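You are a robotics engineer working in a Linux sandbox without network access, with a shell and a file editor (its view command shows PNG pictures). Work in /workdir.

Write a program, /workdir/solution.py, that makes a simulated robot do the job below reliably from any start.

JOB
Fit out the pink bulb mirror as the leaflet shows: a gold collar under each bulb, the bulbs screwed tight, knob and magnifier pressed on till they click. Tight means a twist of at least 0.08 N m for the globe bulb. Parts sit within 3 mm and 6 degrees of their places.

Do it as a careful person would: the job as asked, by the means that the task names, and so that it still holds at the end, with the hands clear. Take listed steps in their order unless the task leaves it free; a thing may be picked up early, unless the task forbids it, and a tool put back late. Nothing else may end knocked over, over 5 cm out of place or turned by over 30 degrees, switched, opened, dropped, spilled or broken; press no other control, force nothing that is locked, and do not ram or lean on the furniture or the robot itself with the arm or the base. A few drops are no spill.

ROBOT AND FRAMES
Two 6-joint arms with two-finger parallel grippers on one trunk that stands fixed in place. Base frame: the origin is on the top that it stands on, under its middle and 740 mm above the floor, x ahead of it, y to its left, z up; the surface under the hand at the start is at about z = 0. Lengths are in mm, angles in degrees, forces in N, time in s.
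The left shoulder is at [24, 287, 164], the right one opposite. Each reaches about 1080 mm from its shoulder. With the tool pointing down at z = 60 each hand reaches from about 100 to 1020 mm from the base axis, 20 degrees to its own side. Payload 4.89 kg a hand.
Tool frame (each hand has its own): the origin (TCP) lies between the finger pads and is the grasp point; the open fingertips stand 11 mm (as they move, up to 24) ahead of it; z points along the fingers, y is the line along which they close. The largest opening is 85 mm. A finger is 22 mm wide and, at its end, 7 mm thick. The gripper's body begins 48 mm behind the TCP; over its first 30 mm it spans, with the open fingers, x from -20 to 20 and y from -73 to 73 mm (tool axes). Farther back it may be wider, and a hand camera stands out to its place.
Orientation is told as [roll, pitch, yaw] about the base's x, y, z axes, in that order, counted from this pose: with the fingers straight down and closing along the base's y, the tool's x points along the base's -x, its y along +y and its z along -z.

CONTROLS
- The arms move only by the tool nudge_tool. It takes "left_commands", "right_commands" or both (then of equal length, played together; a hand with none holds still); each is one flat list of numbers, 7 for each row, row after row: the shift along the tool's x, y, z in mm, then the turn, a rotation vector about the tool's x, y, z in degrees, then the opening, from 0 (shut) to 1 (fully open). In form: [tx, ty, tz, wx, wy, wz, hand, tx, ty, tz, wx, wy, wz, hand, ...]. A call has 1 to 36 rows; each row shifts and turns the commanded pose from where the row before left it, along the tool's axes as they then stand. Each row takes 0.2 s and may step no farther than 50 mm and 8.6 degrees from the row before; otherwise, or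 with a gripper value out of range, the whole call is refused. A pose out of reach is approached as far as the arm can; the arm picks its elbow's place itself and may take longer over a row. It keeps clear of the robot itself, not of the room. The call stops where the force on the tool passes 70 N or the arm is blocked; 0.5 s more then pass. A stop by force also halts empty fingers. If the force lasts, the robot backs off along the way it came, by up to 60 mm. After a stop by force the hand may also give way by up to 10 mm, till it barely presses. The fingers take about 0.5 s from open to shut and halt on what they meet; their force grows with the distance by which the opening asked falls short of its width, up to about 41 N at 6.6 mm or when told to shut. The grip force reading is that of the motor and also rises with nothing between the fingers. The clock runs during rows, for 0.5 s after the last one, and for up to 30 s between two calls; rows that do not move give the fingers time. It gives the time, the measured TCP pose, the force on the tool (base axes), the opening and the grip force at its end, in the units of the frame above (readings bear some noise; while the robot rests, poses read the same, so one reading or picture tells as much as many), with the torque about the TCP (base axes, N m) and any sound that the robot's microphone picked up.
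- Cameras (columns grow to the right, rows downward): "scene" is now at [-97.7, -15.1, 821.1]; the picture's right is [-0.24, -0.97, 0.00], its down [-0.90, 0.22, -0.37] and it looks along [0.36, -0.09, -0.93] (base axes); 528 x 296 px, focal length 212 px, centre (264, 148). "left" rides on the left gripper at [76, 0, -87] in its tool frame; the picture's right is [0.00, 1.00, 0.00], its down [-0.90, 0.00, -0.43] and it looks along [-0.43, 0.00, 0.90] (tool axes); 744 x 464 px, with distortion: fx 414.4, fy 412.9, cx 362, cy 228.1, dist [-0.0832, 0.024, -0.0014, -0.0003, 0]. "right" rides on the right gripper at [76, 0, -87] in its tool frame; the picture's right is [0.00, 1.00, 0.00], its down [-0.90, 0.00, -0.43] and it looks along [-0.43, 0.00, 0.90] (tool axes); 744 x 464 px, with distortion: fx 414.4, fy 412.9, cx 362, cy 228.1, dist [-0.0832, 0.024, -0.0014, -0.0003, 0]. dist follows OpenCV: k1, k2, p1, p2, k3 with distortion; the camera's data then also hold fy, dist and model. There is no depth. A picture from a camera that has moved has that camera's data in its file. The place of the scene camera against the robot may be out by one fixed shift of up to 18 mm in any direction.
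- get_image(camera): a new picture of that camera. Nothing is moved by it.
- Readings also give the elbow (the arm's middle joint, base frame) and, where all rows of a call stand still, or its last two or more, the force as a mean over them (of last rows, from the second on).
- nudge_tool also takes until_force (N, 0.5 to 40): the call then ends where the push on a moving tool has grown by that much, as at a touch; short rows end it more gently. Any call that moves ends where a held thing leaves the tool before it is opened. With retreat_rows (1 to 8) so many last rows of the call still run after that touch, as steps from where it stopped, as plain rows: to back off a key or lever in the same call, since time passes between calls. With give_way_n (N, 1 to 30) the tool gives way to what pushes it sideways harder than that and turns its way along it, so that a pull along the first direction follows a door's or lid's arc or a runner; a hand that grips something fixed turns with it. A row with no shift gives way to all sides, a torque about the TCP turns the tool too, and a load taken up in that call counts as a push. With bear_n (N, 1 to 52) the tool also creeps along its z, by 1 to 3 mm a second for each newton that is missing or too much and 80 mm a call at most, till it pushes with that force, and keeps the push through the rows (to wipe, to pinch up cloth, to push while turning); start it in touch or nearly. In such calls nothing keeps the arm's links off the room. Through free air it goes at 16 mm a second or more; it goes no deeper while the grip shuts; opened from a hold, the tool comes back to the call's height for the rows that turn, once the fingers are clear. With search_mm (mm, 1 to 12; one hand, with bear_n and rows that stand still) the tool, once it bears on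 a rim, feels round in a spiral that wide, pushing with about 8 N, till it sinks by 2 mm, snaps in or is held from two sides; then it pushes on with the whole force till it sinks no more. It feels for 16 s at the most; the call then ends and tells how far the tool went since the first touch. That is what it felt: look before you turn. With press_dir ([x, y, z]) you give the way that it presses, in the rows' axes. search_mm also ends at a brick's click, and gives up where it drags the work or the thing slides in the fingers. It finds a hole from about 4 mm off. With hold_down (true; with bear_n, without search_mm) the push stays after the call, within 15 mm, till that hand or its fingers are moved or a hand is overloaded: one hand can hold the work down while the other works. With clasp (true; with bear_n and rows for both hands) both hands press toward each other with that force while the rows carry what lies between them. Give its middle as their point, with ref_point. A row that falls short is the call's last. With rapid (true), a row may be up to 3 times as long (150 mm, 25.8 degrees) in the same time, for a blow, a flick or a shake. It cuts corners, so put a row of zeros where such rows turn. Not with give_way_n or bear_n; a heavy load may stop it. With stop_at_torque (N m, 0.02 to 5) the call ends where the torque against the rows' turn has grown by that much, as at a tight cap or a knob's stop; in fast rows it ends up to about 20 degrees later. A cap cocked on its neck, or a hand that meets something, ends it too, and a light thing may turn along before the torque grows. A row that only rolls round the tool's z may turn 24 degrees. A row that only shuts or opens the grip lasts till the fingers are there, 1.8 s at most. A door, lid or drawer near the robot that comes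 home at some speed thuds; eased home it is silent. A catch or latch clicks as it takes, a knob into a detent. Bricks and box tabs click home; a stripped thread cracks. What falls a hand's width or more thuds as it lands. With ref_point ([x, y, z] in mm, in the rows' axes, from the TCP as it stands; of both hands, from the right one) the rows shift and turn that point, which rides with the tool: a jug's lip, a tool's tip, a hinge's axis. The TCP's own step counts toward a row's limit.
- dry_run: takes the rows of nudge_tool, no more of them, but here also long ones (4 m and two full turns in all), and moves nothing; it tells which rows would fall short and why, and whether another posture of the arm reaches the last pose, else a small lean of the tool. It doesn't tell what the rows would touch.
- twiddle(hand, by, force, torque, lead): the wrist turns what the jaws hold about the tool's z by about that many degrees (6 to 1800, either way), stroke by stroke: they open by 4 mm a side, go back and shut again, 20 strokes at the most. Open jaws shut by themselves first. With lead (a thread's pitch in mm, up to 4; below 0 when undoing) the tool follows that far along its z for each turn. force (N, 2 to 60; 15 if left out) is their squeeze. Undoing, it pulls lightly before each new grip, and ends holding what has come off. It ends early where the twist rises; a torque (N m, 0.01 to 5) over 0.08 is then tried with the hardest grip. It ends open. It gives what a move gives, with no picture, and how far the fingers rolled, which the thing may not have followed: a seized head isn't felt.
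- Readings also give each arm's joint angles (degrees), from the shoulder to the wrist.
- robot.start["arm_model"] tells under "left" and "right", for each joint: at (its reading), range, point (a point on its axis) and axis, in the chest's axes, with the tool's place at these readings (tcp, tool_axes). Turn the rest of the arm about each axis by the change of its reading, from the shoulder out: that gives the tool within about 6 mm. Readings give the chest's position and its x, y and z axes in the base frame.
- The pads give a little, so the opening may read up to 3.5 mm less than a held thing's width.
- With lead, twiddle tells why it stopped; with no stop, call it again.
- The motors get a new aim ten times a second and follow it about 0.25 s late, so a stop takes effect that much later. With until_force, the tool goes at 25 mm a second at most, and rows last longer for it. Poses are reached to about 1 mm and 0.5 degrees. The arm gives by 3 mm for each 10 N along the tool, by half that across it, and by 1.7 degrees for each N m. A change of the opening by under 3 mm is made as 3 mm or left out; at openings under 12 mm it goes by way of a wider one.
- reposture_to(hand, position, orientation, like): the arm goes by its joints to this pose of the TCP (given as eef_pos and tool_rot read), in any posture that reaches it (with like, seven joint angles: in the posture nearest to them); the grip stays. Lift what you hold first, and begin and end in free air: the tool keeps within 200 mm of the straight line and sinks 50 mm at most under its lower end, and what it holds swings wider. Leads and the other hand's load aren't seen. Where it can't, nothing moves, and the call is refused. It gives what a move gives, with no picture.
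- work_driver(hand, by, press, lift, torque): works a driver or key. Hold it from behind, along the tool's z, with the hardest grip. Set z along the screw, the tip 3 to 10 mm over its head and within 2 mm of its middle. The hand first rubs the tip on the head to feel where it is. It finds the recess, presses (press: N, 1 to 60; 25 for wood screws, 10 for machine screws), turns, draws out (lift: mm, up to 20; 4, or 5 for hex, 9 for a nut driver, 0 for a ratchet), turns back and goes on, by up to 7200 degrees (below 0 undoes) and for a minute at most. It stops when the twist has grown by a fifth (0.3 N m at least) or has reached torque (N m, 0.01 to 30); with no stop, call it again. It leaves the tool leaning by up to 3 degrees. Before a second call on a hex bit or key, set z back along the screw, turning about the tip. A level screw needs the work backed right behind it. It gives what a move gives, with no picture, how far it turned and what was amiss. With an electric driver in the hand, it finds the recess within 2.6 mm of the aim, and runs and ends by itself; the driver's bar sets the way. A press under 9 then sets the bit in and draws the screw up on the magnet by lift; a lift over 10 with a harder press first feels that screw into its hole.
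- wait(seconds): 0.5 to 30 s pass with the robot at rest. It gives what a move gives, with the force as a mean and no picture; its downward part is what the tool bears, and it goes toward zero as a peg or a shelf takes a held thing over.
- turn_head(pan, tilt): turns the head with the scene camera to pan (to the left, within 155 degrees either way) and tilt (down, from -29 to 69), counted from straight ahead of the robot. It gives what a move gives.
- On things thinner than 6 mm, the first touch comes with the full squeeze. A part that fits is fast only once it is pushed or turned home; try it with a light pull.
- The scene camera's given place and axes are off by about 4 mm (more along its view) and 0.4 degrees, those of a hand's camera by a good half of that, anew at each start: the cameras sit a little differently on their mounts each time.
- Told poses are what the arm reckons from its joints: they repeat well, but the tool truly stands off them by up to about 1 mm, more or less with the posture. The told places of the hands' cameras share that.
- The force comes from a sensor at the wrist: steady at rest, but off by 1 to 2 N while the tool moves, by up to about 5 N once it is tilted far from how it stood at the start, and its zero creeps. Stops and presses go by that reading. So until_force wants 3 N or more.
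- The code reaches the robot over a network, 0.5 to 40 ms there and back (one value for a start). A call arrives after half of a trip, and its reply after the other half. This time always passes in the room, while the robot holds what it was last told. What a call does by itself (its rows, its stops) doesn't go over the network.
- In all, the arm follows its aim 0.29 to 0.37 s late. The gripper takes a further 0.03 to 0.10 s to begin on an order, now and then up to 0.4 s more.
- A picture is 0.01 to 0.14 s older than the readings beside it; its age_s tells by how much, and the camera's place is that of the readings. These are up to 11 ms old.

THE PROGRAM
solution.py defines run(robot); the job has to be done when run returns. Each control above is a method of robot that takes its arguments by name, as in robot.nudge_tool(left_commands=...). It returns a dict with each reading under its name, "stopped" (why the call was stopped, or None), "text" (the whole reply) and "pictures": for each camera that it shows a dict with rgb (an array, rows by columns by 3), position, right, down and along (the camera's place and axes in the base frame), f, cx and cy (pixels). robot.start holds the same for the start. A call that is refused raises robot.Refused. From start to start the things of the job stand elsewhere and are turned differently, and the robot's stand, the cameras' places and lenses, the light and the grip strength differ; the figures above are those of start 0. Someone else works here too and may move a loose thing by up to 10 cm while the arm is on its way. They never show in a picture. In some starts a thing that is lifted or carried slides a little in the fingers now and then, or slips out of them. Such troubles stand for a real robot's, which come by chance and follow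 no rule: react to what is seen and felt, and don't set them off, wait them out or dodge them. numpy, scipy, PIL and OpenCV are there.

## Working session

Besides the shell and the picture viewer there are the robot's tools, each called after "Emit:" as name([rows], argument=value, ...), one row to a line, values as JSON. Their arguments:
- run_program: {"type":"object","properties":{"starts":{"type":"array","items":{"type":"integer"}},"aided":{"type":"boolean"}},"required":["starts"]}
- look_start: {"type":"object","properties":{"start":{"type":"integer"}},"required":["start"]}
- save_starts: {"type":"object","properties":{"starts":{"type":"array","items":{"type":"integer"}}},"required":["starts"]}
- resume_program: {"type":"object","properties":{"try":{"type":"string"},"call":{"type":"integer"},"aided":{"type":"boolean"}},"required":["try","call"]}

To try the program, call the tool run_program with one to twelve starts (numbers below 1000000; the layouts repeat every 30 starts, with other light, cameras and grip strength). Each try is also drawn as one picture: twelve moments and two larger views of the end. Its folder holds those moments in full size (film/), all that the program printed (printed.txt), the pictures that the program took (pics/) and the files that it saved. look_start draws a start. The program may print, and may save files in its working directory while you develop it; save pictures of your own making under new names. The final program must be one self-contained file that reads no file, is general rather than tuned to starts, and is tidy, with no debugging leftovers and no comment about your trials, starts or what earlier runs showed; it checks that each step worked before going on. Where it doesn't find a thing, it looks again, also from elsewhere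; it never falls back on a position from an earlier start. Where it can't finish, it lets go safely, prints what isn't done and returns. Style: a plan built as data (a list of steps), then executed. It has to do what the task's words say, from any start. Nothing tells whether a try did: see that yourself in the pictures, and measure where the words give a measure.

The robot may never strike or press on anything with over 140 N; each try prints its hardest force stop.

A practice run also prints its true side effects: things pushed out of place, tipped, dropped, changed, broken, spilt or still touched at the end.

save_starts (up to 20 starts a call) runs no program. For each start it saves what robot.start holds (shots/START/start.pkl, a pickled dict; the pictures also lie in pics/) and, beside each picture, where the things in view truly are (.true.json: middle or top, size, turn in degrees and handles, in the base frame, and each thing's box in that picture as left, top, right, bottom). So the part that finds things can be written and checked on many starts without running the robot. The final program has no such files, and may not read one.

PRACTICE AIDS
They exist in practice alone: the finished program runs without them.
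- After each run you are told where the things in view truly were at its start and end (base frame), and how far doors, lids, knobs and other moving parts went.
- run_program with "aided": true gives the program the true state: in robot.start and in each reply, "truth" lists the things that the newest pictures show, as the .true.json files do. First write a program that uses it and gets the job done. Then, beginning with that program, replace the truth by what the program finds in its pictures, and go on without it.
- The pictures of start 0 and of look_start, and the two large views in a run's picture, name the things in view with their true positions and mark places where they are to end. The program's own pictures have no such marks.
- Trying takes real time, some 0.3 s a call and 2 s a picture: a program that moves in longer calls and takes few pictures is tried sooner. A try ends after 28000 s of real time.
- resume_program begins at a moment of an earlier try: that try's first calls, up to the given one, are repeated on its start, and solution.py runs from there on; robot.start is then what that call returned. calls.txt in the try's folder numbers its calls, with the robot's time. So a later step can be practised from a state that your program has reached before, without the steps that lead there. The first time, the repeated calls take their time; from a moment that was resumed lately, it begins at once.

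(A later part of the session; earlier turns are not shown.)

```bash
cd /workdir; cat src/j_job.py
```

```text
# ------------------------------------------------------------------------------------------------
# The job
# ------------------------------------------------------------------------------------------------

START_HEIGHT, SURVEY_DISTANCE = 400, 450
SURVEY_SPOTS = np.array([(300, 0, 0), (300, 300, 0), (540, 300, 0), (540, -300, 0), (260, -300, 0), (90, -200, 0), (90, 150, 0)])
SURVEY_SHIFTS = np.array([(0, 0, 0), (0, 0, 0), (70, -90, 0), (70, 90, 0)])
TOUCH, PRESS_FORCES = 5, (32, 45)
PITCH, TIGHT, GRIP_OVER_GLOBE = 2.8, 0.2, 8
POLE_ROOM, FARTHEST_SLIDE = 58, 34
TRIES, LOOKS = 8, 8


class Fitter:
    """Does the steps of the plan with one arm at a time."""

    def __init__(self, robot):
        self.robot, self.bench = robot, Bench()
        self.arms = {hand: Arm(robot, hand) for hand in OTHER}
        self.arm = self.arms["left"]
        self.searches = 0

    # Getting about

    @property
    def obstacles(self):
        return self.bench.obstacles(self.arm.hand)

    def look_at(self, spot, distance, **options):
        return self.arm.look_at(spot, distance, self.obstacles, **options)

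    def start(self):
        for arm, joints in ((self.arms[OTHER[self.arm.hand]], STOWED), (self.arm, READY)):
            arm.rise(max(1, START_HEIGHT - origin(arm.tool)[2]))
            arm.follow(arm.swing(arm.joints, joints))

    def stand_clear(self):
        self.arm.travel(tool_at(self.arm.hand, READY)[None], self.obstacles)

    def use(self, hand):
        """Stow the working arm and bring out the other, if that is the one asked for."""
        if hand != self.arm.hand:
            self.stand_clear()
            self.arm.follow(self.arm.swing(self.arm.joints, STOWED))
            self.arm = self.arms[hand]
            self.arm.follow(self.arm.swing(self.arm.joints, READY))
        if not self.arm.calibrated:
            self.calibrate()

    # Looking

    def overlook(self):
        """Pictures of the whole table, each time from other places."""
        side = (1, 1 if self.arm.hand == "left" else -1, 1)
        views = []
        for spot in SURVEY_SPOTS * side + SURVEY_SHIFTS[self.searches % len(SURVEY_SHIFTS)]:
            earlier = [view for view in self.bench.overviews if length((view.eye - spot)[:2]) < 130]
            with suppress(Unreachable):
                views.append(self.look_at(spot, SURVEY_DISTANCE, unlike=earlier))
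        if not views:
            raise Trouble("the table can't be looked over")
        self.searches += 1
        self.bench.overviews = views
        return views

    def get_bearings(self):
        """Find the frame, the leaflet, the rack and the loose parts."""
        views = self.overlook()
        frame = hunt(FRAME, shift((300, 0, 0)), views[:1], (135, 180, 180))
        if frame.support < FAIR_SUPPORT:
            frame = hunt(FRAME, shift((300, 0, 0)), views, (180, 270, 180))
        leaflet = hunt(LEAFLET, shift((510, 0, 0)), views, (90, 225, 14.4))
        if min(frame.support, leaflet.support) < POOR_SUPPORT:
            raise Trouble("the mirror frame and its leaflet aren't both seen")
        self.bench.frame = self.bench.first_frame = frame.pose
        self.bench.leaflet = leaflet.pose
        self.locate_rack(views)
        self.calibrate()
        for view in views:
            view.remount(self.arm.mount)
        self.bench.leaflet = fit(LEAFLET, leaflet.pose, views, (5, 5, 0, 0, 0, 3)).pose
        self.locate_rack(views)
        self.bench.find(views)
        self.bench.note_clutter(self.arm.hand)

    def calibrate(self):
        """Find how the hand camera sits on its mount, from views of the frame from far and near."""
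        bench, views = self.bench, []
        pose, blockers = bench.frame, bench.on_frame()
        for spots, distance in (([np.zeros(3)] * 3, 330), ([origin(where) for where in SOCKETS[::2]], 210)):
            earlier = len(views)
            for spot in spots:
                views.append(self.look_at(place(pose, spot + SOCKET_TOP * Z), distance, unlike=views[earlier:]))
            result = fit(FRAME, pose, views, (5, 5, 0, 0, 0, 3), (10, 8, 6, 4, 3, 2, 1.5, 1.5), blockers,
                         mount_slack=(5, 5, 5, 0.5, 0.5, 0.5))
            if result.support < FAIR_SUPPORT:
                self.hunt_frame()
                raise Trouble("the frame isn't seen where it was")
            pose, self.arm.mount = result.pose, inverse(views[0].told) @ views[0].camera
        bench.frame, self.arm.calibrated = pose, True

    def locate_rack(self, views):
        """The rack is only something to keep clear of, so the job goes on if there is none."""
        bench, result = self.bench, Fit(None, 0.0, 0.0)
        if bench.rack is not None:
            result = fit(RACK, bench.rack, views, (5, 5, 0, 0, 0, 3))
        for side in (-1, 1):
            if result.support < FAIR_SUPPORT:
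                hunted = hunt(RACK, shift((330, 250 * side, 0)), views, (135, 180, 90))
                result = max(result, hunted, key=lambda one: one.support)
        if result.support > LEAST_SUPPORT:
            bench.rack = result.pose

    def hunt_frame(self):
        """Find the frame again after it has been moved."""
        self.arm.shun_goal()
        views = []
        for _ in range(2):
            views.append(self.look_at(origin(self.bench.frame), SURVEY_DISTANCE, unlike=views))
        result = hunt(FRAME, self.bench.frame, views, (126, 126, 54), self.bench.on_frame())
        if result.support > POOR_SUPPORT:
            self.bench.frame = result.pose

    def locate_frame(self, views):
        """The frame slides easily, so it is measured anew wherever its place matters."""
        arm, bench = self.arm, self.bench
        blockers = bench.on_frame() + [part.solid for part in bench.loose]
        if arm.held:
            blockers.append(arm.held.kind.shape.solid(arm.tool @ arm.held.pose))
        result = refit(FRAME, around(bench.frame, (6, 6, 0, 0, 0, 0)), views, (4, 4, 0, 0, 0, 2), blockers)
        if result.support < FAIR_SUPPORT:
            self.hunt_frame()
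            raise Trouble("the frame isn't seen where it was")
        bench.frame = result.pose

    def survey(self):
        views = self.overlook()
        self.locate_frame(views)
        self.locate_rack(views)
        self.bench.find(views)
        self.bench.note_clutter(self.arm.hand)

    def search(self, kind):
        """Look the table over, with either arm in turn, till a part of this kind is seen."""
        for turn_number in range(len(SURVEY_SHIFTS)):
            if any(part.kind is kind for part in self.bench.loose):
                return
            if turn_number:
                self.use(OTHER[self.arm.hand])
            self.survey()
        if not any(part.kind is kind for part in self.bench.loose):
            raise Trouble(f"no {kind.name} is seen")

    def inspect(self, part):
        """Look closely at where a part was seen; gives it as it lies now, or None if it isn't there."""
        views = []
        for distance in (250, 200, 320):
            with suppress(Unreachable):
                views += [self.look_at(part.middle, distance, slant=26, unlike=views)] if len(views) < 2 else []
        if not views:
            raise Unreachable(f"the {self.arm.hand} hand gets no look at the {part.kind.name}")
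        self.bench.loose.remove(part)
        found = [other for other in self.bench.find(views, near=(part.middle, 130))
                 if other.kind is part.kind and length((other.middle - part.middle)[:2]) < 40]
        nearest = min(found, key=lambda other: length(other.middle - part.middle), default=None)
        if nearest and nearest.support < FAIR_SUPPORT:
            self.bench.loose.remove(nearest)
            return None
        return nearest

    def confirm(self, step, view, highest):
        """Make sure that a step's part is on its site, and no higher than this."""
        bench, expected = self.bench, self.bench.mounted[step]
        self.locate_frame([view])
        del bench.mounted[step]
        shape = GLOBE_SHAPE if step.kind is BULB else step.kind.shape
        result = refit(shape, around(bench.on_site(step, expected), (0, 0, 10, 0, 0, 0)), [view], (1, 1, 4, 0, 0, 0), bench.supports())
        aside, height = length(origin(result.pose)[:2] - origin(bench.on_site(step, 0))[:2]), origin(result.pose)[2]
        if result.support < FAIR_SUPPORT or aside > 7 or height < step.home - 3:
            raise Lost(f"the {step.kind.name} isn't seen on its site")
        bench.mounted[step] = height
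        if height > highest:
            raise Trouble(f"the {step.kind.name} stands {height - step.home:.1f} mm too high")

    def make_room(self):
        """Slide the frame a little if a socket is so near the head's pole that the fingers can't turn there."""
        arm, bench = self.arm, self.bench
        x, y = grid(*[np.arange(-FARTHEST_SLIDE, FARTHEST_SLIDE + 1, 2)] * 2)
        poses = shift(np.c_[x, y, 0 * x][np.hypot(x, y) <= FARTHEST_SLIDE]) @ bench.first_frame
        room = clearance(moved(poses, np.array([(*origin(socket)[:2], 95, 0) for socket in SOCKETS])), HEAD_POLE)
        rim = oblong((-150, -135), (150, 135), 15, 12)[0]
        gaps = clearance(moved(poses, np.c_[rim, 0 * rim[:, 0]]), bench.beside_frame())
        ways = origin(poses) - origin(bench.frame)
        way = ways[np.argmin(length(ways) + 10 * np.maximum(0, POLE_ROOM - room) + 4 * np.maximum(0, 10 - gaps))]
        if length(way) < 8 or room[np.argmin(length(ways))] > POLE_ROOM - 5:
            return
        handles = [place(bench.frame, origin(socket)) for socket in SOCKETS]
        handle = max(handles, key=lambda spot: abs((spot - origin(bench.frame)) @ unit(way)) + 0.5 * spot[0])
        arm.grip(42)
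        self.over(handle + (FRAME_TOP + 5 + fingertip(26)) * Z, 42)
        before = bench.frame
        self.locate_frame([arm.look()])
        self.come_down(place(bench.frame @ inverse(before), handle) + (FRAME_TOP + 5 + fingertip(26)) * Z)
        arm.grip(0)
        arm.feel(shift(way) @ arm.tool, 25)
        self.let_go()
        bench.frame = shift(way) @ bench.frame
        self.hunt_frame()

    # Fetching a part

    def choose(self, step, fresh):
        """The part to take next, the hand and the way; the last two are None if there is no way to any."""
        bench, site = self.bench, origin(self.bench.on_site(step, 0))
        parts = sorted((part for part in bench.loose if part.kind is step.kind), key=lambda part: (part is not fresh, -part.support))
        options = product(BULB_WAYS if step.kind is BULB else FLAT_WAYS, (self.arm.hand, OTHER[self.arm.hand]), parts)
        for way, hand, part in sorted(options, key=lambda option: bench.setbacks_at(option[1], option[2].middle, site) // 2):
            if len(usable_grasps(way, part, self.arms[hand], bench).tools):
                return part, hand, way
        return parts[-1], None, None

    def pick(self, step):
        """Take a part for this step, right after a close look at it."""
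        fresh = None
        for _ in range(LOOKS):
            self.search(step.kind)
            part, hand, way = self.choose(step, fresh)
            if part is fresh and hand is None:
                break
            try:
                if part is fresh and hand == self.arm.hand:
                    return self.take(part, way)
                self.use(hand or ("left" if part.middle[1] > 0 else "right"))
                fresh = self.inspect(part)
            except Trouble as trouble:
                self.bench.setbacks += [(self.arm.hand, part.middle)] * (2 if isinstance(trouble, Unreachable) else 1)
                raise
        raise Trouble(f"no {step.kind.name} is found that there is room to take")

    def take(self, part, way):
        arm, bench = self.arm, self.bench
        grasps = usable_grasps(way, part, arm, bench)
        arm.grip(grasps.width + 2 * way[1])
        goal = grasps.tools[arm.travel(shift(40 * Z) @ grasps.tools, self.obstacles, grasps.costs, grasps.tools)]
        seen = fit(part.kind.shape, part.pose, [arm.look()], (1.5, 1.5, 0, 0, 0, 0), blockers=bench.blockers())
        if seen.support < LEAST_SUPPORT:
            raise Trouble(f"the {part.kind.name} is no longer where it was")
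        goal = shift(origin(seen.pose) - origin(part.pose)) @ goal
        arm.settle(shift(30 * Z) @ goal)
        if arm.feel(goal, TOUCH):
            raise Trouble(f"the fingers touched something on the way to the {part.kind.name}")
        arm.grip(0)
        if abs(arm.opening - grasps.width) > 3.5:
            raise Trouble(f"the fingers shut to {arm.opening:.1f} mm on the {part.kind.name}, not to {grasps.width:.0f} mm")
        bench.loose.remove(part)
        arm.held, arm.heard = Part(part.kind, inverse(arm.tool) @ seen.pose), ""
        arm.rise(40)

    def let_go(self):
        arm = self.arm
        arm.grip(min(arm.opening + 12, FULL_OPENING))
        arm.held = None
        arm.rise(45)
        arm.grip(FULL_OPENING)

    def lay_down(self):
        """Lay the held part on a free spot of the table, from where it is easy to take."""
        arm, held = self.arm, self.arm.held
        lying = shift((15, 0, GLOBE)) @ BULB_LYING if held.kind is BULB else np.eye(4)
        spun = lying @ turn(Z, np.arange(0, 360, 5))
        lying = spun[np.argmin(axis_of(spun @ inverse(held.pose))[:, 2].round(3))]
        poses, things = turn(Z, np.arange(0, 360, 20)) @ lying, self.bench.things(arm.hand)
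        next_grasp = upright(0, 0) if held.kind is not BULB else inverse(lying) @ shift(origin(lying)) @ upright(0, 36)
        for spot in self.bench.free_spots(arm.hand, origin(arm.tool))[:60]:
            tools = arm.raised(shift(spot) @ poses @ inverse(held.pose), 0)
            gaps = np.minimum(arm.room(tools, things, min(arm.opening + 12, FULL_OPENING)),
                              arm.room(shift(spot) @ poses @ next_grasp, things, 2 * held.kind.shape.radius + 14, NOTHING))
            with suppress(Unreachable):
                costs = np.where(gaps > 15, 10 * np.maximum(0, 40 - gaps), np.inf)
                goal = tools[arm.travel(shift(20 * Z) @ tools, self.obstacles, costs, tools)]
                arm.feel(shift(-2 * Z) @ goal, TOUCH)
                self.bench.loose.append(Part(held.kind, arm.tool @ held.pose))
                return self.let_go()
        raise Trouble(f"there is no free spot for the {held.kind.name}")

    # Setting it on its site

    def placings(self, step, poses):
        """The tool poses that put the held part at these poses, or as near as the fingertips allow, and their costs."""
        arm, things = self.arm, self.bench.things(self.arm.hand)
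        tools = arm.raised(poses @ inverse(arm.held.pose), FRAME_TOP)
        gaps = [arm.room(shift(lift * Z) @ tools, things, arm.opening + 12, NOTHING) for lift in (4, 20, 40)]
        usable = (np.min(gaps, 0) > 3) & (origin(tools @ arm.held.pose)[:, 2] - step.rest < step.depth - 3)
        if step.kind is BULB:
            usable &= -axis_of(arm.held.pose)[0] > 0.15
        return tools, np.where(usable, 20 * np.maximum(0, 25 - np.min(gaps[1:], 0)), np.inf)

    def aim(self, step):
        """Look at the part in the fingers and at its peg; gives the tool's goal, or None if this hold won't do."""
        arm, bench = self.arm, self.bench
        for _ in range(2):
            tools, costs = self.placings(step, bench.on_site(step, step.rest) @ turn(Z, np.arange(0, 360, 10)))
            if not np.isfinite(costs).any():
                break
            lift, aside = (30, 0) if step.kind is BULB else (55, 35)
            sightings = shift(lift * Z) @ np.r_[tools @ shift(-aside * X), shift(lift * Z) @ tools]
            arm.travel(sightings, self.obstacles, np.r_[costs, costs + 400], np.r_[tools, tools])
            view = arm.look()
            held = fit_held(arm.held, view)
            if held.support < FAIR_SUPPORT:
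                continue
            arm.held = held
            self.locate_frame([view])
            peg = fit(step.peg, bench.on_site(step, 0), [view], (0.3, 0.3, 0, 0, 0, 0), (2, 1.5), bench.supports())
            pose = levelled(arm.tool @ held.pose, Z, origin(peg.pose) + step.rest * Z)
            (goal,), (cost,) = self.placings(step, pose[None])
            if np.isfinite(cost):
                return goal
        return None

    def set_on(self, step):
        arm, goal = self.arm, None
        with suppress(Unreachable):
            goal = self.aim(step)
        if goal is None:
            self.bench.setbacks.append((arm.hand, origin(self.bench.on_site(step, 0))))
            return self.lay_down()
        over_peg = shift((step.depth + 5 + step.rest - origin(goal @ arm.held.pose)[2]) * Z) @ goal
        arm.move(shift(12 * Z) @ over_peg)
        arm.settle(over_peg)
        touched = arm.feel(shift(-4 * Z) @ goal, TOUCH)
        if touched and (origin(arm.tool) - origin(goal))[2] > 2.5 and arm.opening > 10:
            arm.press(10, search_mm=5)
        short = (origin(arm.tool) - origin(goal))[2]
        if short > 2.5 or arm.opening < 10 or (step.kind is BULB and not touched):
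            raise Trouble(f"the {step.kind.name} didn't go onto its site: the hand ended {short:.1f} mm over its goal")
        self.bench.mounted[step] = step.rest
        return self.let_go()

    # Making it fast

    def over(self, spot, opening):
        """Bring the tool, pointing down, over a spot, turned so that it has most room to come down there."""
        tools = shift(spot) @ upright(np.arange(0, 360, 10.0))
        others = [distance for distance in self.obstacles if distance(spot - fingertip(opening) * Z) > 8]
        gaps = self.arm.room(tools, others, opening)
        self.arm.travel(shift(50 * Z) @ tools, self.obstacles, np.where(gaps > 3, 30 * np.maximum(0, 25 - gaps), np.inf), tools)

    def come_down(self, spot):
        goal = levelled(self.arm.tool, -Z, spot)
        self.arm.settle(shift(35 * Z) @ goal)
        if self.arm.feel(goal, TOUCH):
            raise Trouble("the fingers touched something on their way down")

    def check_seat(self, step, tolerance=2.5):
        view = self.look_at(origin(self.bench.on_site(step, step.home + step.kind.rim[1])), 170, slant=26)
        self.confirm(step, view, step.home + tolerance)

    def press_home(self, step):
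        """Press on the part with the shut fingertips till it clicks."""
        arm, bench, reach = self.arm, self.bench, step.kind.shape.top + fingertip(0)
        self.over(origin(bench.on_site(step, step.rest + reach)), 0)
        self.confirm(step, arm.look(), step.rest + step.depth)
        arm.grip(0)
        arm.settle(levelled(arm.tool, -Z, origin(bench.on_site(step, bench.mounted[step] + reach + 4))))
        for force in PRESS_FORCES:
            arm.press(force)
            if "snap" in arm.heard:
                break
        arm.rise(65)
        arm.grip(FULL_OPENING)
        self.check_seat(step, 2.5 if "snap" in arm.heard else 0.6)

    def screw_tight(self, step):
        arm, bench, opening = self.arm, self.bench, 2 * GLOBE + 16
        self.over(origin(bench.on_site(step, step.home + GRIP_OVER_GLOBE)), opening)
        self.confirm(step, arm.look(), step.rest + 6)
        arm.grip(opening)
        self.come_down(origin(bench.on_site(step, bench.mounted[step] + GRIP_OVER_GLOBE)))
        tight = arm.screw(TIGHT, PITCH)
        arm.rise(55)
        arm.grip(FULL_OPENING)
        self.check_seat(step)
        if not tight:
            raise Trouble("the bulb isn't tight yet")

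    # The steps as a whole

    def back_off(self):
        """Get the hand clear after a trouble; tells whether a part has left the fingers."""
        arm = self.arm
        dropped = arm.held is not None and arm.opening < 8
        if arm.held and not dropped:
            arm.move(arm.raised(arm.tool, 70))
        elif origin(arm.tool)[2] < 150:
            self.let_go()
        else:
            arm.held = None
            arm.grip(FULL_OPENING)
        return dropped

    def attempt(self, name, action):
        """Try an action till it works, looking the table over whenever a part has gone astray."""
        astray = False
        for _ in range(TRIES):
            try:
                if astray:
                    self.survey()
                astray = False
                return action()
            except (Trouble, self.robot.Refused) as trouble:
                print(f"{name}: {trouble}")
                self.arm.shun_goal()
                astray |= isinstance(trouble, Lost)
                with suppress(Trouble, self.robot.Refused):
                    astray |= self.back_off()
        raise Trouble(f"{name}: given up")

    def carry_out(self, step):
        for _ in range(4):
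            if step in self.bench.mounted:
                return step.fasten(self, step)
            if not self.arm.held:
                self.pick(step)
            self.set_on(step)
        raise Trouble(f"the {step.kind.name} can't be held so that it goes onto its site")

    def finish(self):
        with suppress(Trouble, self.robot.Refused):
            if self.arm.held:
                self.lay_down()
        with suppress(Trouble, self.robot.Refused):
            self.stand_clear()


@dataclass(frozen=True, eq=False)
class Step:
    """A part to go on a peg at a site of the frame. Its origin comes to rest at one height and ends home at another."""
    name: str
    kind: Kind
    site: np.ndarray
    peg: Turned
    rest: float
    home: float
    fasten: Callable

    @property
    def depth(self):
        """How far part and peg overlap at rest."""
        return self.peg.top - self.rest - self.kind.shape.profile[:, 1].min()


PLAN = [
    *(Step(f"collar {number}", COLLAR, socket, SOCKET_SHAPE, 28, 28, Fitter.check_seat) for number, socket in enumerate(SOCKETS, 1)),
    Step("knob", KNOB, SHAFT, SHAFT_SHAPE, 32.3, 31, Fitter.press_home),
    Step("magnifier", MAGNIFIER, STUD, STUD_SHAPE, 32.3, 31, Fitter.press_home),
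    *(Step(f"bulb {number}", BULB, socket, SOCKET_SHAPE, 93.5, 85, Fitter.screw_tight) for number, socket in enumerate(SOCKETS, 1)),
]


def run(robot):
    fitter, undone = Fitter(robot), list(PLAN)
    try:
        fitter.start()
        fitter.attempt("first look", fitter.get_bearings)
        fitter.attempt("making room", fitter.make_room)
        while undone:
            fitter.attempt(undone[0].name, partial(fitter.carry_out, undone[0]))
            undone.pop(0)
    except (Trouble, robot.Refused) as trouble:
        print(trouble)
    fitter.finish()
    print("Not done: " + ", ".join(step.name for step in undone) if undone else "The mirror is fitted out.")
```

```bash
cd /workdir; cat src/h_rig.py src/i_bench.py
```

```text
# ------------------------------------------------------------------------------------------------
# Moving an arm
# ------------------------------------------------------------------------------------------------

ROW_STEP, FEELING_STEP, ROW_TURN, ROWS_A_CALL = 45, 2, 8, 34
TRAVEL_FLOORS = (40, 70, 125, 200, 300)
TRAVEL_MARGIN, LINK_MARGIN, SELF_MARGIN = 12, 8, 34
GROUND = box(np.eye(4), (-2000, -2000, -100), (2000, 2000, 46))
DETOURS = np.random.default_rng(0).normal(0, (25, 20, 20, 20, 10, 20), (60, 6))
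JOINT_EFFORT = np.array([1.5, 1.5, 1.5, 1, 1, 0.7])
NOTHING = np.zeros((0, 4))


class Trouble(Exception):
    """A step did not go as planned; the message tells what was seen or felt."""


class Unreachable(Trouble):
    """The arm has no way to where it is needed."""


class Lost(Trouble):
    """A part isn't where it was left."""


class Arm:
    """One arm with its gripper and camera."""

    def __init__(self, robot, hand):
        self.robot, self.hand = robot, hand
        self.readings = robot.start
        self.asked = FULL_OPENING
        self.held = None
        self.mount = np.eye(4)
        self.calibrated = False
        self.heard = ""
        self.goal, self.shunned = None, []

    def read(self, name):
        return self.readings[f"{self.hand}_{name}"]

    @property
    def tool(self):
        roll, pitch, yaw = self.read("tool_rot")
        return shift(self.read("eef_pos")) @ turn(Z, yaw) @ turn(Y, pitch) @ turn(X, roll) @ DOWN

    @property
    def joints(self):
        return np.delete(self.read("joint angles"), 2)

    @property
    def opening(self):
        return float(np.clip(self.read("opening"), 0, FULL_OPENING))

    @property
    def load(self):
        return moved(self.held.pose, self.held.kind.shape.spheres) if self.held else NOTHING

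    def look(self):
        picture = self.robot.get_image(camera=self.hand)["pictures"][self.hand]
        return View(picture, self.tool, self.opening, self.mount)

    def commands(self, way, rest=0):
        """The rows that lead through these poses and then stand still for so many more."""
        poses = np.concatenate([[self.tool], way, np.repeat(way[-1:], rest, 0)])
        steps = inverse(poses[:-1]) @ poses[1:]
        rows = np.c_[origin(steps), turn_vector(steps), np.full(len(steps), self.asked / FULL_OPENING)]
        return {f"{self.hand}_commands": rows.round(4).ravel().tolist()}

    def send(self, way, rest=0, **options):
        """One call; gives why it was stopped, if it was."""
        self.readings = self.robot.nudge_tool(**self.commands(way, rest), **options)
        self.heard += str(self.readings.get("heard", ""))
        return self.readings["stopped"]

    def grip(self, opening):
        self.asked = float(opening)
        self.send(self.tool[None], rest=1)

    def follow(self, way):
        """Go through free air, and make sure of having arrived."""
        for first in range(0, len(way), ROWS_A_CALL):
            leg = way[first:first + ROWS_A_CALL]
            stopped = self.send(leg, rest=1)
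            miss = length(origin(self.tool) - origin(leg[-1]))
            if stopped or miss > 12 or length(turn_vector(inverse(self.tool) @ leg[-1])) > 3:
                raise Trouble(f"the {self.hand} hand ended {miss:.0f} mm off its way ({stopped or 'no stop'})")

    def move(self, goal):
        self.follow(straight(self.tool, goal, ROW_STEP))

    def rise(self, height):
        """Go straight up; after a press the arm first gives back its bend, so it may end lower."""
        stopped = self.send(straight(self.tool, shift(height * Z) @ self.tool, 20), rest=1)
        if stopped:
            raise Trouble(f"the {self.hand} hand was stopped on its way up ({stopped})")

    def settle(self, goal):
        """Go straight to a pose and trim what is left."""
        self.move(goal)
        for _ in range(2):
            if length(origin(goal) - origin(self.tool)) > 0.7:
                self.move(goal)

    def feel(self, goal, force):
        """Go straight and slowly toward a pose; gives why that ended early, if it did."""
        step = max(FEELING_STEP, length(origin(goal) - origin(self.tool)) / ROWS_A_CALL)
        return self.send(straight(self.tool, goal, step), rest=1, until_force=force)

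    def press(self, force, **options):
        """Bear straight down with a force."""
        self.send(self.tool[None], rest=11, bear_n=force, press_dir=rotate(inverse(self.tool), -Z).tolist(), **options)

    def screw(self, torque, pitch):
        """Turn what is between the fingers; tells whether the twist rose to that torque."""
        for _ in range(3):
            self.readings = self.robot.twiddle(hand=self.hand, by=1500, force=15, torque=torque, lead=pitch)
            self.asked = self.opening
            if self.readings["stopped"]:
                break
        return "rose to the torque" in str(self.readings["stopped"])

    def room(self, tools, obstacles, opening=None, load=None):
        """At each pose, the least gap of the arm to the obstacles, to itself and to the ends of its ranges."""
        joints = joints_for(self.hand, tools)
        spheres = np.r_[gripper(self.opening if opening is None else opening), self.load if load is None else load]
        gaps = np.nan_to_num(joint_room(joints), nan=-np.inf)
        able = gaps > -20
        if able.any():
            links = link_spheres(self.hand, joints[able])[:, len(LINKS[0]):]
            gaps[able] = np.min([gaps[able], self_clearance(joints[able]) - SELF_MARGIN, clearance(links, obstacles) - LINK_MARGIN,
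                                 clearance(moved(tools[able], spheres), obstacles)], 0)
        return gaps

    def effort(self, tools):
        """How far the joints have to go to each pose."""
        way = length((joints_for(self.hand, tools) - self.joints) * JOINT_EFFORT)
        return np.nan_to_num(way, nan=np.inf)

    def raised(self, tools, floor):
        """The poses, lifted so that nothing of the hand or its load is below the floor."""
        lowest = clearance(moved(tools, np.r_[gripper(self.opening), self.load]), [table])
        return shift(np.maximum(0, floor - lowest)[..., None] * Z) @ tools

    def swing(self, start, goal):
        """Poses along the joints' straight way from start (left out) to goal."""
        count = 1
        while True:
            tools = tool_at(self.hand, np.linspace(start, goal, count + 1))
            steps = inverse(tools[:-1]) @ tools[1:]
            excess = max(length(origin(steps)).max() / ROW_STEP, length(turn_vector(steps)).max() / ROW_TURN,
                         np.abs(goal - start).max() / count / 12)
            if excess <= 1:
                return tools[1:]
            count = max(count + 1, int(count * excess))

    def lifts(self, tool, obstacles):
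        """The ways straight up from a pose, to various heights, on which the room doesn't run out."""
        tops = np.unique([self.raised(tool, floor) for floor in TRAVEL_FLOORS], axis=0)
        ways = [np.r_[[tool], straight(tool, top, ROW_STEP)] for top in tops]
        gaps = [self.room(way, obstacles) for way in ways]
        return [way for way, gap in zip(ways, gaps) if gap.min() > min(0, gap[0] - 2)]

    def is_clear(self, way, obstacles):
        """Whether there is room all along a way; near its ends it may be as tight as they are."""
        gaps, gained = self.room(way, obstacles), 2 * np.arange(len(way)) - 2
        return (gaps > np.minimum(TRAVEL_MARGIN, np.minimum(gaps[0] + gained, gaps[-1] + gained[::-1]))).all()

    def crossings(self, ends, obstacles):
        """The joints' stations between pairs of raised poses: first all the direct ways, then ways round."""
        pairs = [joints_for(self.hand, np.array([up[-1], down[-1]])) for up, down in ends]
        yield from zip(ends, pairs)
        for end, (first, last) in list(zip(ends, pairs))[::4]:
            vias = np.r_[[READY], np.linspace(first, last, len(DETOURS)) + DETOURS]
            vias = vias[self.room(tool_at(self.hand, vias), obstacles) > TRAVEL_MARGIN]
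            for via in vias[np.argsort(length(vias - first) + length(vias - last))[:20]]:
                yield end, (first, via, last)

    def route(self, goal, obstacles):
        """A clear way to the goal, or None: straight up, across by the joints, and straight down."""
        def tightness(ends):
            gaps = self.room(np.array([way[-1] for way in ends]), aloft)
            return np.maximum(0, TRAVEL_MARGIN - gaps).sum() + 0.01 * sum(origin(way[-1])[2] for way in ends)

        aloft = obstacles + [GROUND]
        ends = sorted(product(self.lifts(self.tool, obstacles), self.lifts(goal, obstacles)), key=tightness)
        for (up, down), stations in self.crossings(ends, aloft):
            across = np.concatenate([up[-1:]] + [self.swing(*pair) for pair in zip(stations, stations[1:])])
            if self.is_clear(across, aloft):
                return np.r_[up[1:], across, down[::-1]]
        return None

    def allowed(self, way):
        """Whether the robot itself would go this way to its end."""
        stations = way[np.unique(np.linspace(0, len(way) - 1, ROWS_A_CALL).round().astype(int))]
        return f"{self.hand} hand would fall short" not in self.robot.dry_run(**self.commands(stations))

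    def shun_goal(self):
        """Something went wrong at the last goal, so goals like it come last from now on."""
        self.shunned += [] if self.goal is None else [self.goal]
        self.goal = None

    def travel(self, goals, obstacles, costs=0, onward=None):
        """Go to the cheapest goal that has a clear way, and from which its onward pose is in reach."""
        gaps = self.room(goals, obstacles)
        costs = costs + self.effort(goals) + np.where(gaps > 1, 20 * np.maximum(0, TRAVEL_MARGIN - gaps), np.inf)
        for shunned in self.shunned:
            costs += 500 * ((np.abs(goals[:, :3, 1] @ shunned[:3, 1]) > 0.85) & (length(origin(goals) - origin(shunned)) < 40))
        for index in np.argsort(costs)[:min(20, np.isfinite(costs).sum())]:
            way = self.route(goals[index], obstacles)
            if way is not None and self.allowed(way if onward is None else np.r_[way, [onward[index]]]):
                self.goal = goals[index]
                self.follow(way)
                return index
        raise Unreachable(f"the {self.hand} hand finds no clear way")

    def look_at(self, spot, distance, obstacles, slant=0, unlike=()):
        """Take a picture of a spot, as nearly at that slant and as unlike those views as can be."""
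        yaws, slants = grid(np.arange(-180, 180, 15), (0, 13, 26, 40))
        tools = shift(spot) @ upright(yaws, CAMERA_LEAN - slants) @ shift(-CAMERA - distance * CAMERA_SIGHT)
        sights = moved(tools, beads(CAMERA, CAMERA + (distance - 50) * CAMERA_SIGHT, 15))
        costs = 8 * np.abs(slants - slant) + 1000 * (clearance(sights, obstacles) < 0)
        for view in unlike:
            costs += 10 * np.maximum(0, 80 - length(turn_vector(inverse(view.tool) @ tools)))
        self.travel(tools, obstacles, costs)
        return self.look()
# ------------------------------------------------------------------------------------------------
# What is known of the table, and where there is room for the fingers
# ------------------------------------------------------------------------------------------------

TIP_CLEARANCE = 2.0
UNSEEN_LEAFLET = box(np.eye(4), (440, -400, 0), (760, 400, 270))
NEIGHBOURS_FRONT, NEIGHBOURS_SIDE = 450, 460


class Bench:
    """Where things were last seen. mounted gives, for each step whose part is on the frame, its height."""

    def __init__(self):
        self.frame = self.first_frame = self.rack = self.leaflet = None
        self.loose, self.mounted = [], {}
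        self.overviews, self.clutter = [], np.zeros((0, 3))
        self.setbacks = []

    def setbacks_at(self, hand, *spots):
        """How often this hand has failed at these spots."""
        return sum(other == hand and length(where - spot) < 20 for (other, where), spot in product(self.setbacks, spots))

    def on_site(self, step, height):
        return self.frame @ step.site @ shift(height * Z)

    def mounted_parts(self):
        return [Part(step.kind, self.on_site(step, height)) for step, height in self.mounted.items()]

    def on_frame(self):
        """What hides parts of the frame. A socket can't be told from the bulb in it, so it counts as hidden."""
        return [drum(part.pose, GLOBE + 1, -52, GLOBE + 1) if part.kind is BULB else part.solid for part in self.mounted_parts()]

    def supports(self):
        """What a part may lie on besides the table."""
        placed = [shape.solids(pose) for shape, pose in ((FRAME, self.frame), (RACK, self.rack)) if pose is not None]
        return sum(placed, [part.solid for part in self.mounted_parts()])

    def blockers(self):
        """What may hide a loose part from a camera."""
        return self.supports() + HEAD_POLE + ([] if self.leaflet is None else LEAFLET.solids(self.leaflet))

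    def keep_out(self):
        """The leaflet, the window behind it, and the leaflets of the workplaces on either side."""
        if self.leaflet is None:
            return [UNSEEN_LEAFLET]
        left, right = (max([NEIGHBOURS_SIDE] + [side * part.middle[1] + 110 for part in self.loose]) for side in (1, -1))
        leaning = shift(NEIGHBOURS_FRONT * X) @ LEAFLET_LEAN
        return [box(self.leaflet @ LEAFLET_LEAN, (0, -212, 0), (150, 212, 303)),
                box(self.leaflet, (0, -212, 0), (200, 212, 4)), box(self.leaflet, (200, -2000, 0), (900, 2000, 2000)),
                box(leaning, (0, left, 0), (150, 2000, 303)), box(leaning, (0, -2000, 0), (150, -right, 303))]

    def things(self, hand, but=None):
        """All that stands on the table around an arm."""
        return (robot_around(hand) + self.keep_out() + self.supports()
                + [part.solid for part in self.loose if part is not but])

    def beside_frame(self):
        rack = [] if self.rack is None else RACK.solids(self.rack)
        return HEAD_POLE + self.keep_out() + rack + [part.solid for part in self.loose if origin(part.pose)[2] < FRAME_TOP - 1]

    def obstacles(self, hand):
        return [table] + self.things(hand)

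    def find(self, views, near=None):
        """Note the loose parts that the views show, in the place of those that were thought to be there."""
        found = [part for part in find_parts(views, self.supports(), self.blockers(), near=near)
                 if not any(part.kind is other.kind and length((part.middle - other.middle)[:2]) < 10
                            for other in self.mounted_parts())]
        self.loose = found + [old for old in self.loose if all(length((old.middle - new.middle)[:2]) > 28 for new in found)]
        return found

    def note_clutter(self, hand):
        """Note where the overviews show no bare table although nothing known is there."""
        x, y = grid(np.arange(60, 700, 8), np.arange(-500, 501, 8))
        points = np.c_[x, y, 0 * x + 8]
        marked = points[np.min([view.steepness(points) for view in self.overviews], 0) > 3 * FAINT_EDGE]
        self.clutter = marked[clearance(np.c_[marked, 0 * marked[:, 0]][:, None], self.things(hand)) > 20]

    def free_spots(self, hand, near):
        """Bare spots of the table with room around them, the best first."""
        x, y = grid(np.arange(125, 601, 15), np.arange(-405, 406, 15))
        spots = np.c_[x, y, 0 * x]
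        gaps = np.minimum(clearance(np.c_[spots + 3 * Z, 0 * x][:, None], self.things(hand)),
                          length(spots[:, None] - self.clutter).min(1, initial=np.inf))
        costs = length(spots - near) + 15 * np.maximum(0, 90 - gaps)
        return spots[[index for index in np.argsort(costs) if gaps[index] > 45]]


@dataclass
class Grasps:
    """Tool poses that take hold of a part where it is so wide, and what speaks against each."""
    tools: np.ndarray
    costs: np.ndarray
    width: float


def by_the_rim(part):
    width = 2 * part.kind.shape.radius
    yaws, pitches = grid(np.arange(0, 360, 7.5), (0, -12, 12, -24, 24))
    tips = shift(np.outer(TIP_CLEARANCE + 11 * np.abs(np.sin(np.radians(pitches))), Z))
    return Grasps(part.pose @ tips @ upright(yaws, pitches) @ shift(-fingertip(width) * Z), 15 * np.abs(pitches), width)


def by_the_globe(part, slants=(28, 36, 44, 52), twists=(0, -18, 18, -36, 36)):
    """The usual slants and twists leave the cap in the camera's sight, and room to set it in a socket."""
    spins, slants, twists, depths = grid(np.arange(0, 360, 15), slants, twists, (10, 16))
    tools = part.pose @ upright(spins, -slants) @ turn(Z, twists) @ shift(np.outer(-depths, Z))
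    return Grasps(tools, 4 * np.abs(slants - 36) + 4 * np.abs(wrapped(twists)) + 20 * (depths - 10), 2 * GLOBE)


def by_the_globe_anyhow(part):
    return by_the_globe(part, (20, 45, 70, 95), np.arange(0, 360, 20))


def by_the_cap(part):
    spins, slants, twists = grid(np.arange(0, 360, 10), (60, 70, 80, 90), (0, 180))
    tools = part.pose @ shift(-46.5 * Z) @ upright(spins, -slants) @ turn(Z, twists) @ shift((3 - fingertip(14)) * Z)
    return Grasps(tools, 2 * twists, 14)


# The ways to take a part, best first: the grasps, the play on each side of it, and the least gap to other things.
FLAT_WAYS = [(by_the_rim, 7, 4), (by_the_rim, 4, 1.5)]
BULB_WAYS = [(by_the_globe, 7, 4), (by_the_globe, 4, 2.5), (by_the_globe_anyhow, 5, 3), (by_the_cap, 5, 3),
             (by_the_globe_anyhow, 3, 1), (by_the_cap, 3, 1)]


def usable_grasps(way, part, arm, bench):
    """Those grasps of one way that this arm has room for."""
    make, play, least_gap = way
    grasps, things = make(part), bench.things(arm.hand, but=part)
    opening, tilts = grasps.width + 2 * play, angle_between(axis_of(grasps.tools), -Z)
    tools, costs = grasps.tools[tilts < 60], (grasps.costs + 2 * tilts)[tilts < 60]
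    kept = ((clearance(moved(tools, gripper(grasps.width)), [table]) > 0.5 * TIP_CLEARANCE)
            & (clearance(moved(tools, gripper(opening)), [part.solid]) > 0.5 * play))
    for lift in (0, 20, 40):
        tools, costs = tools[kept], costs[kept]
        gaps = arm.room(shift(lift * Z) @ tools, things, opening, NOTHING)
        kept, costs = gaps > least_gap, costs + 25 * np.maximum(0, 12 - gaps)
    return Grasps(tools[kept], costs[kept], grasps.width)
```

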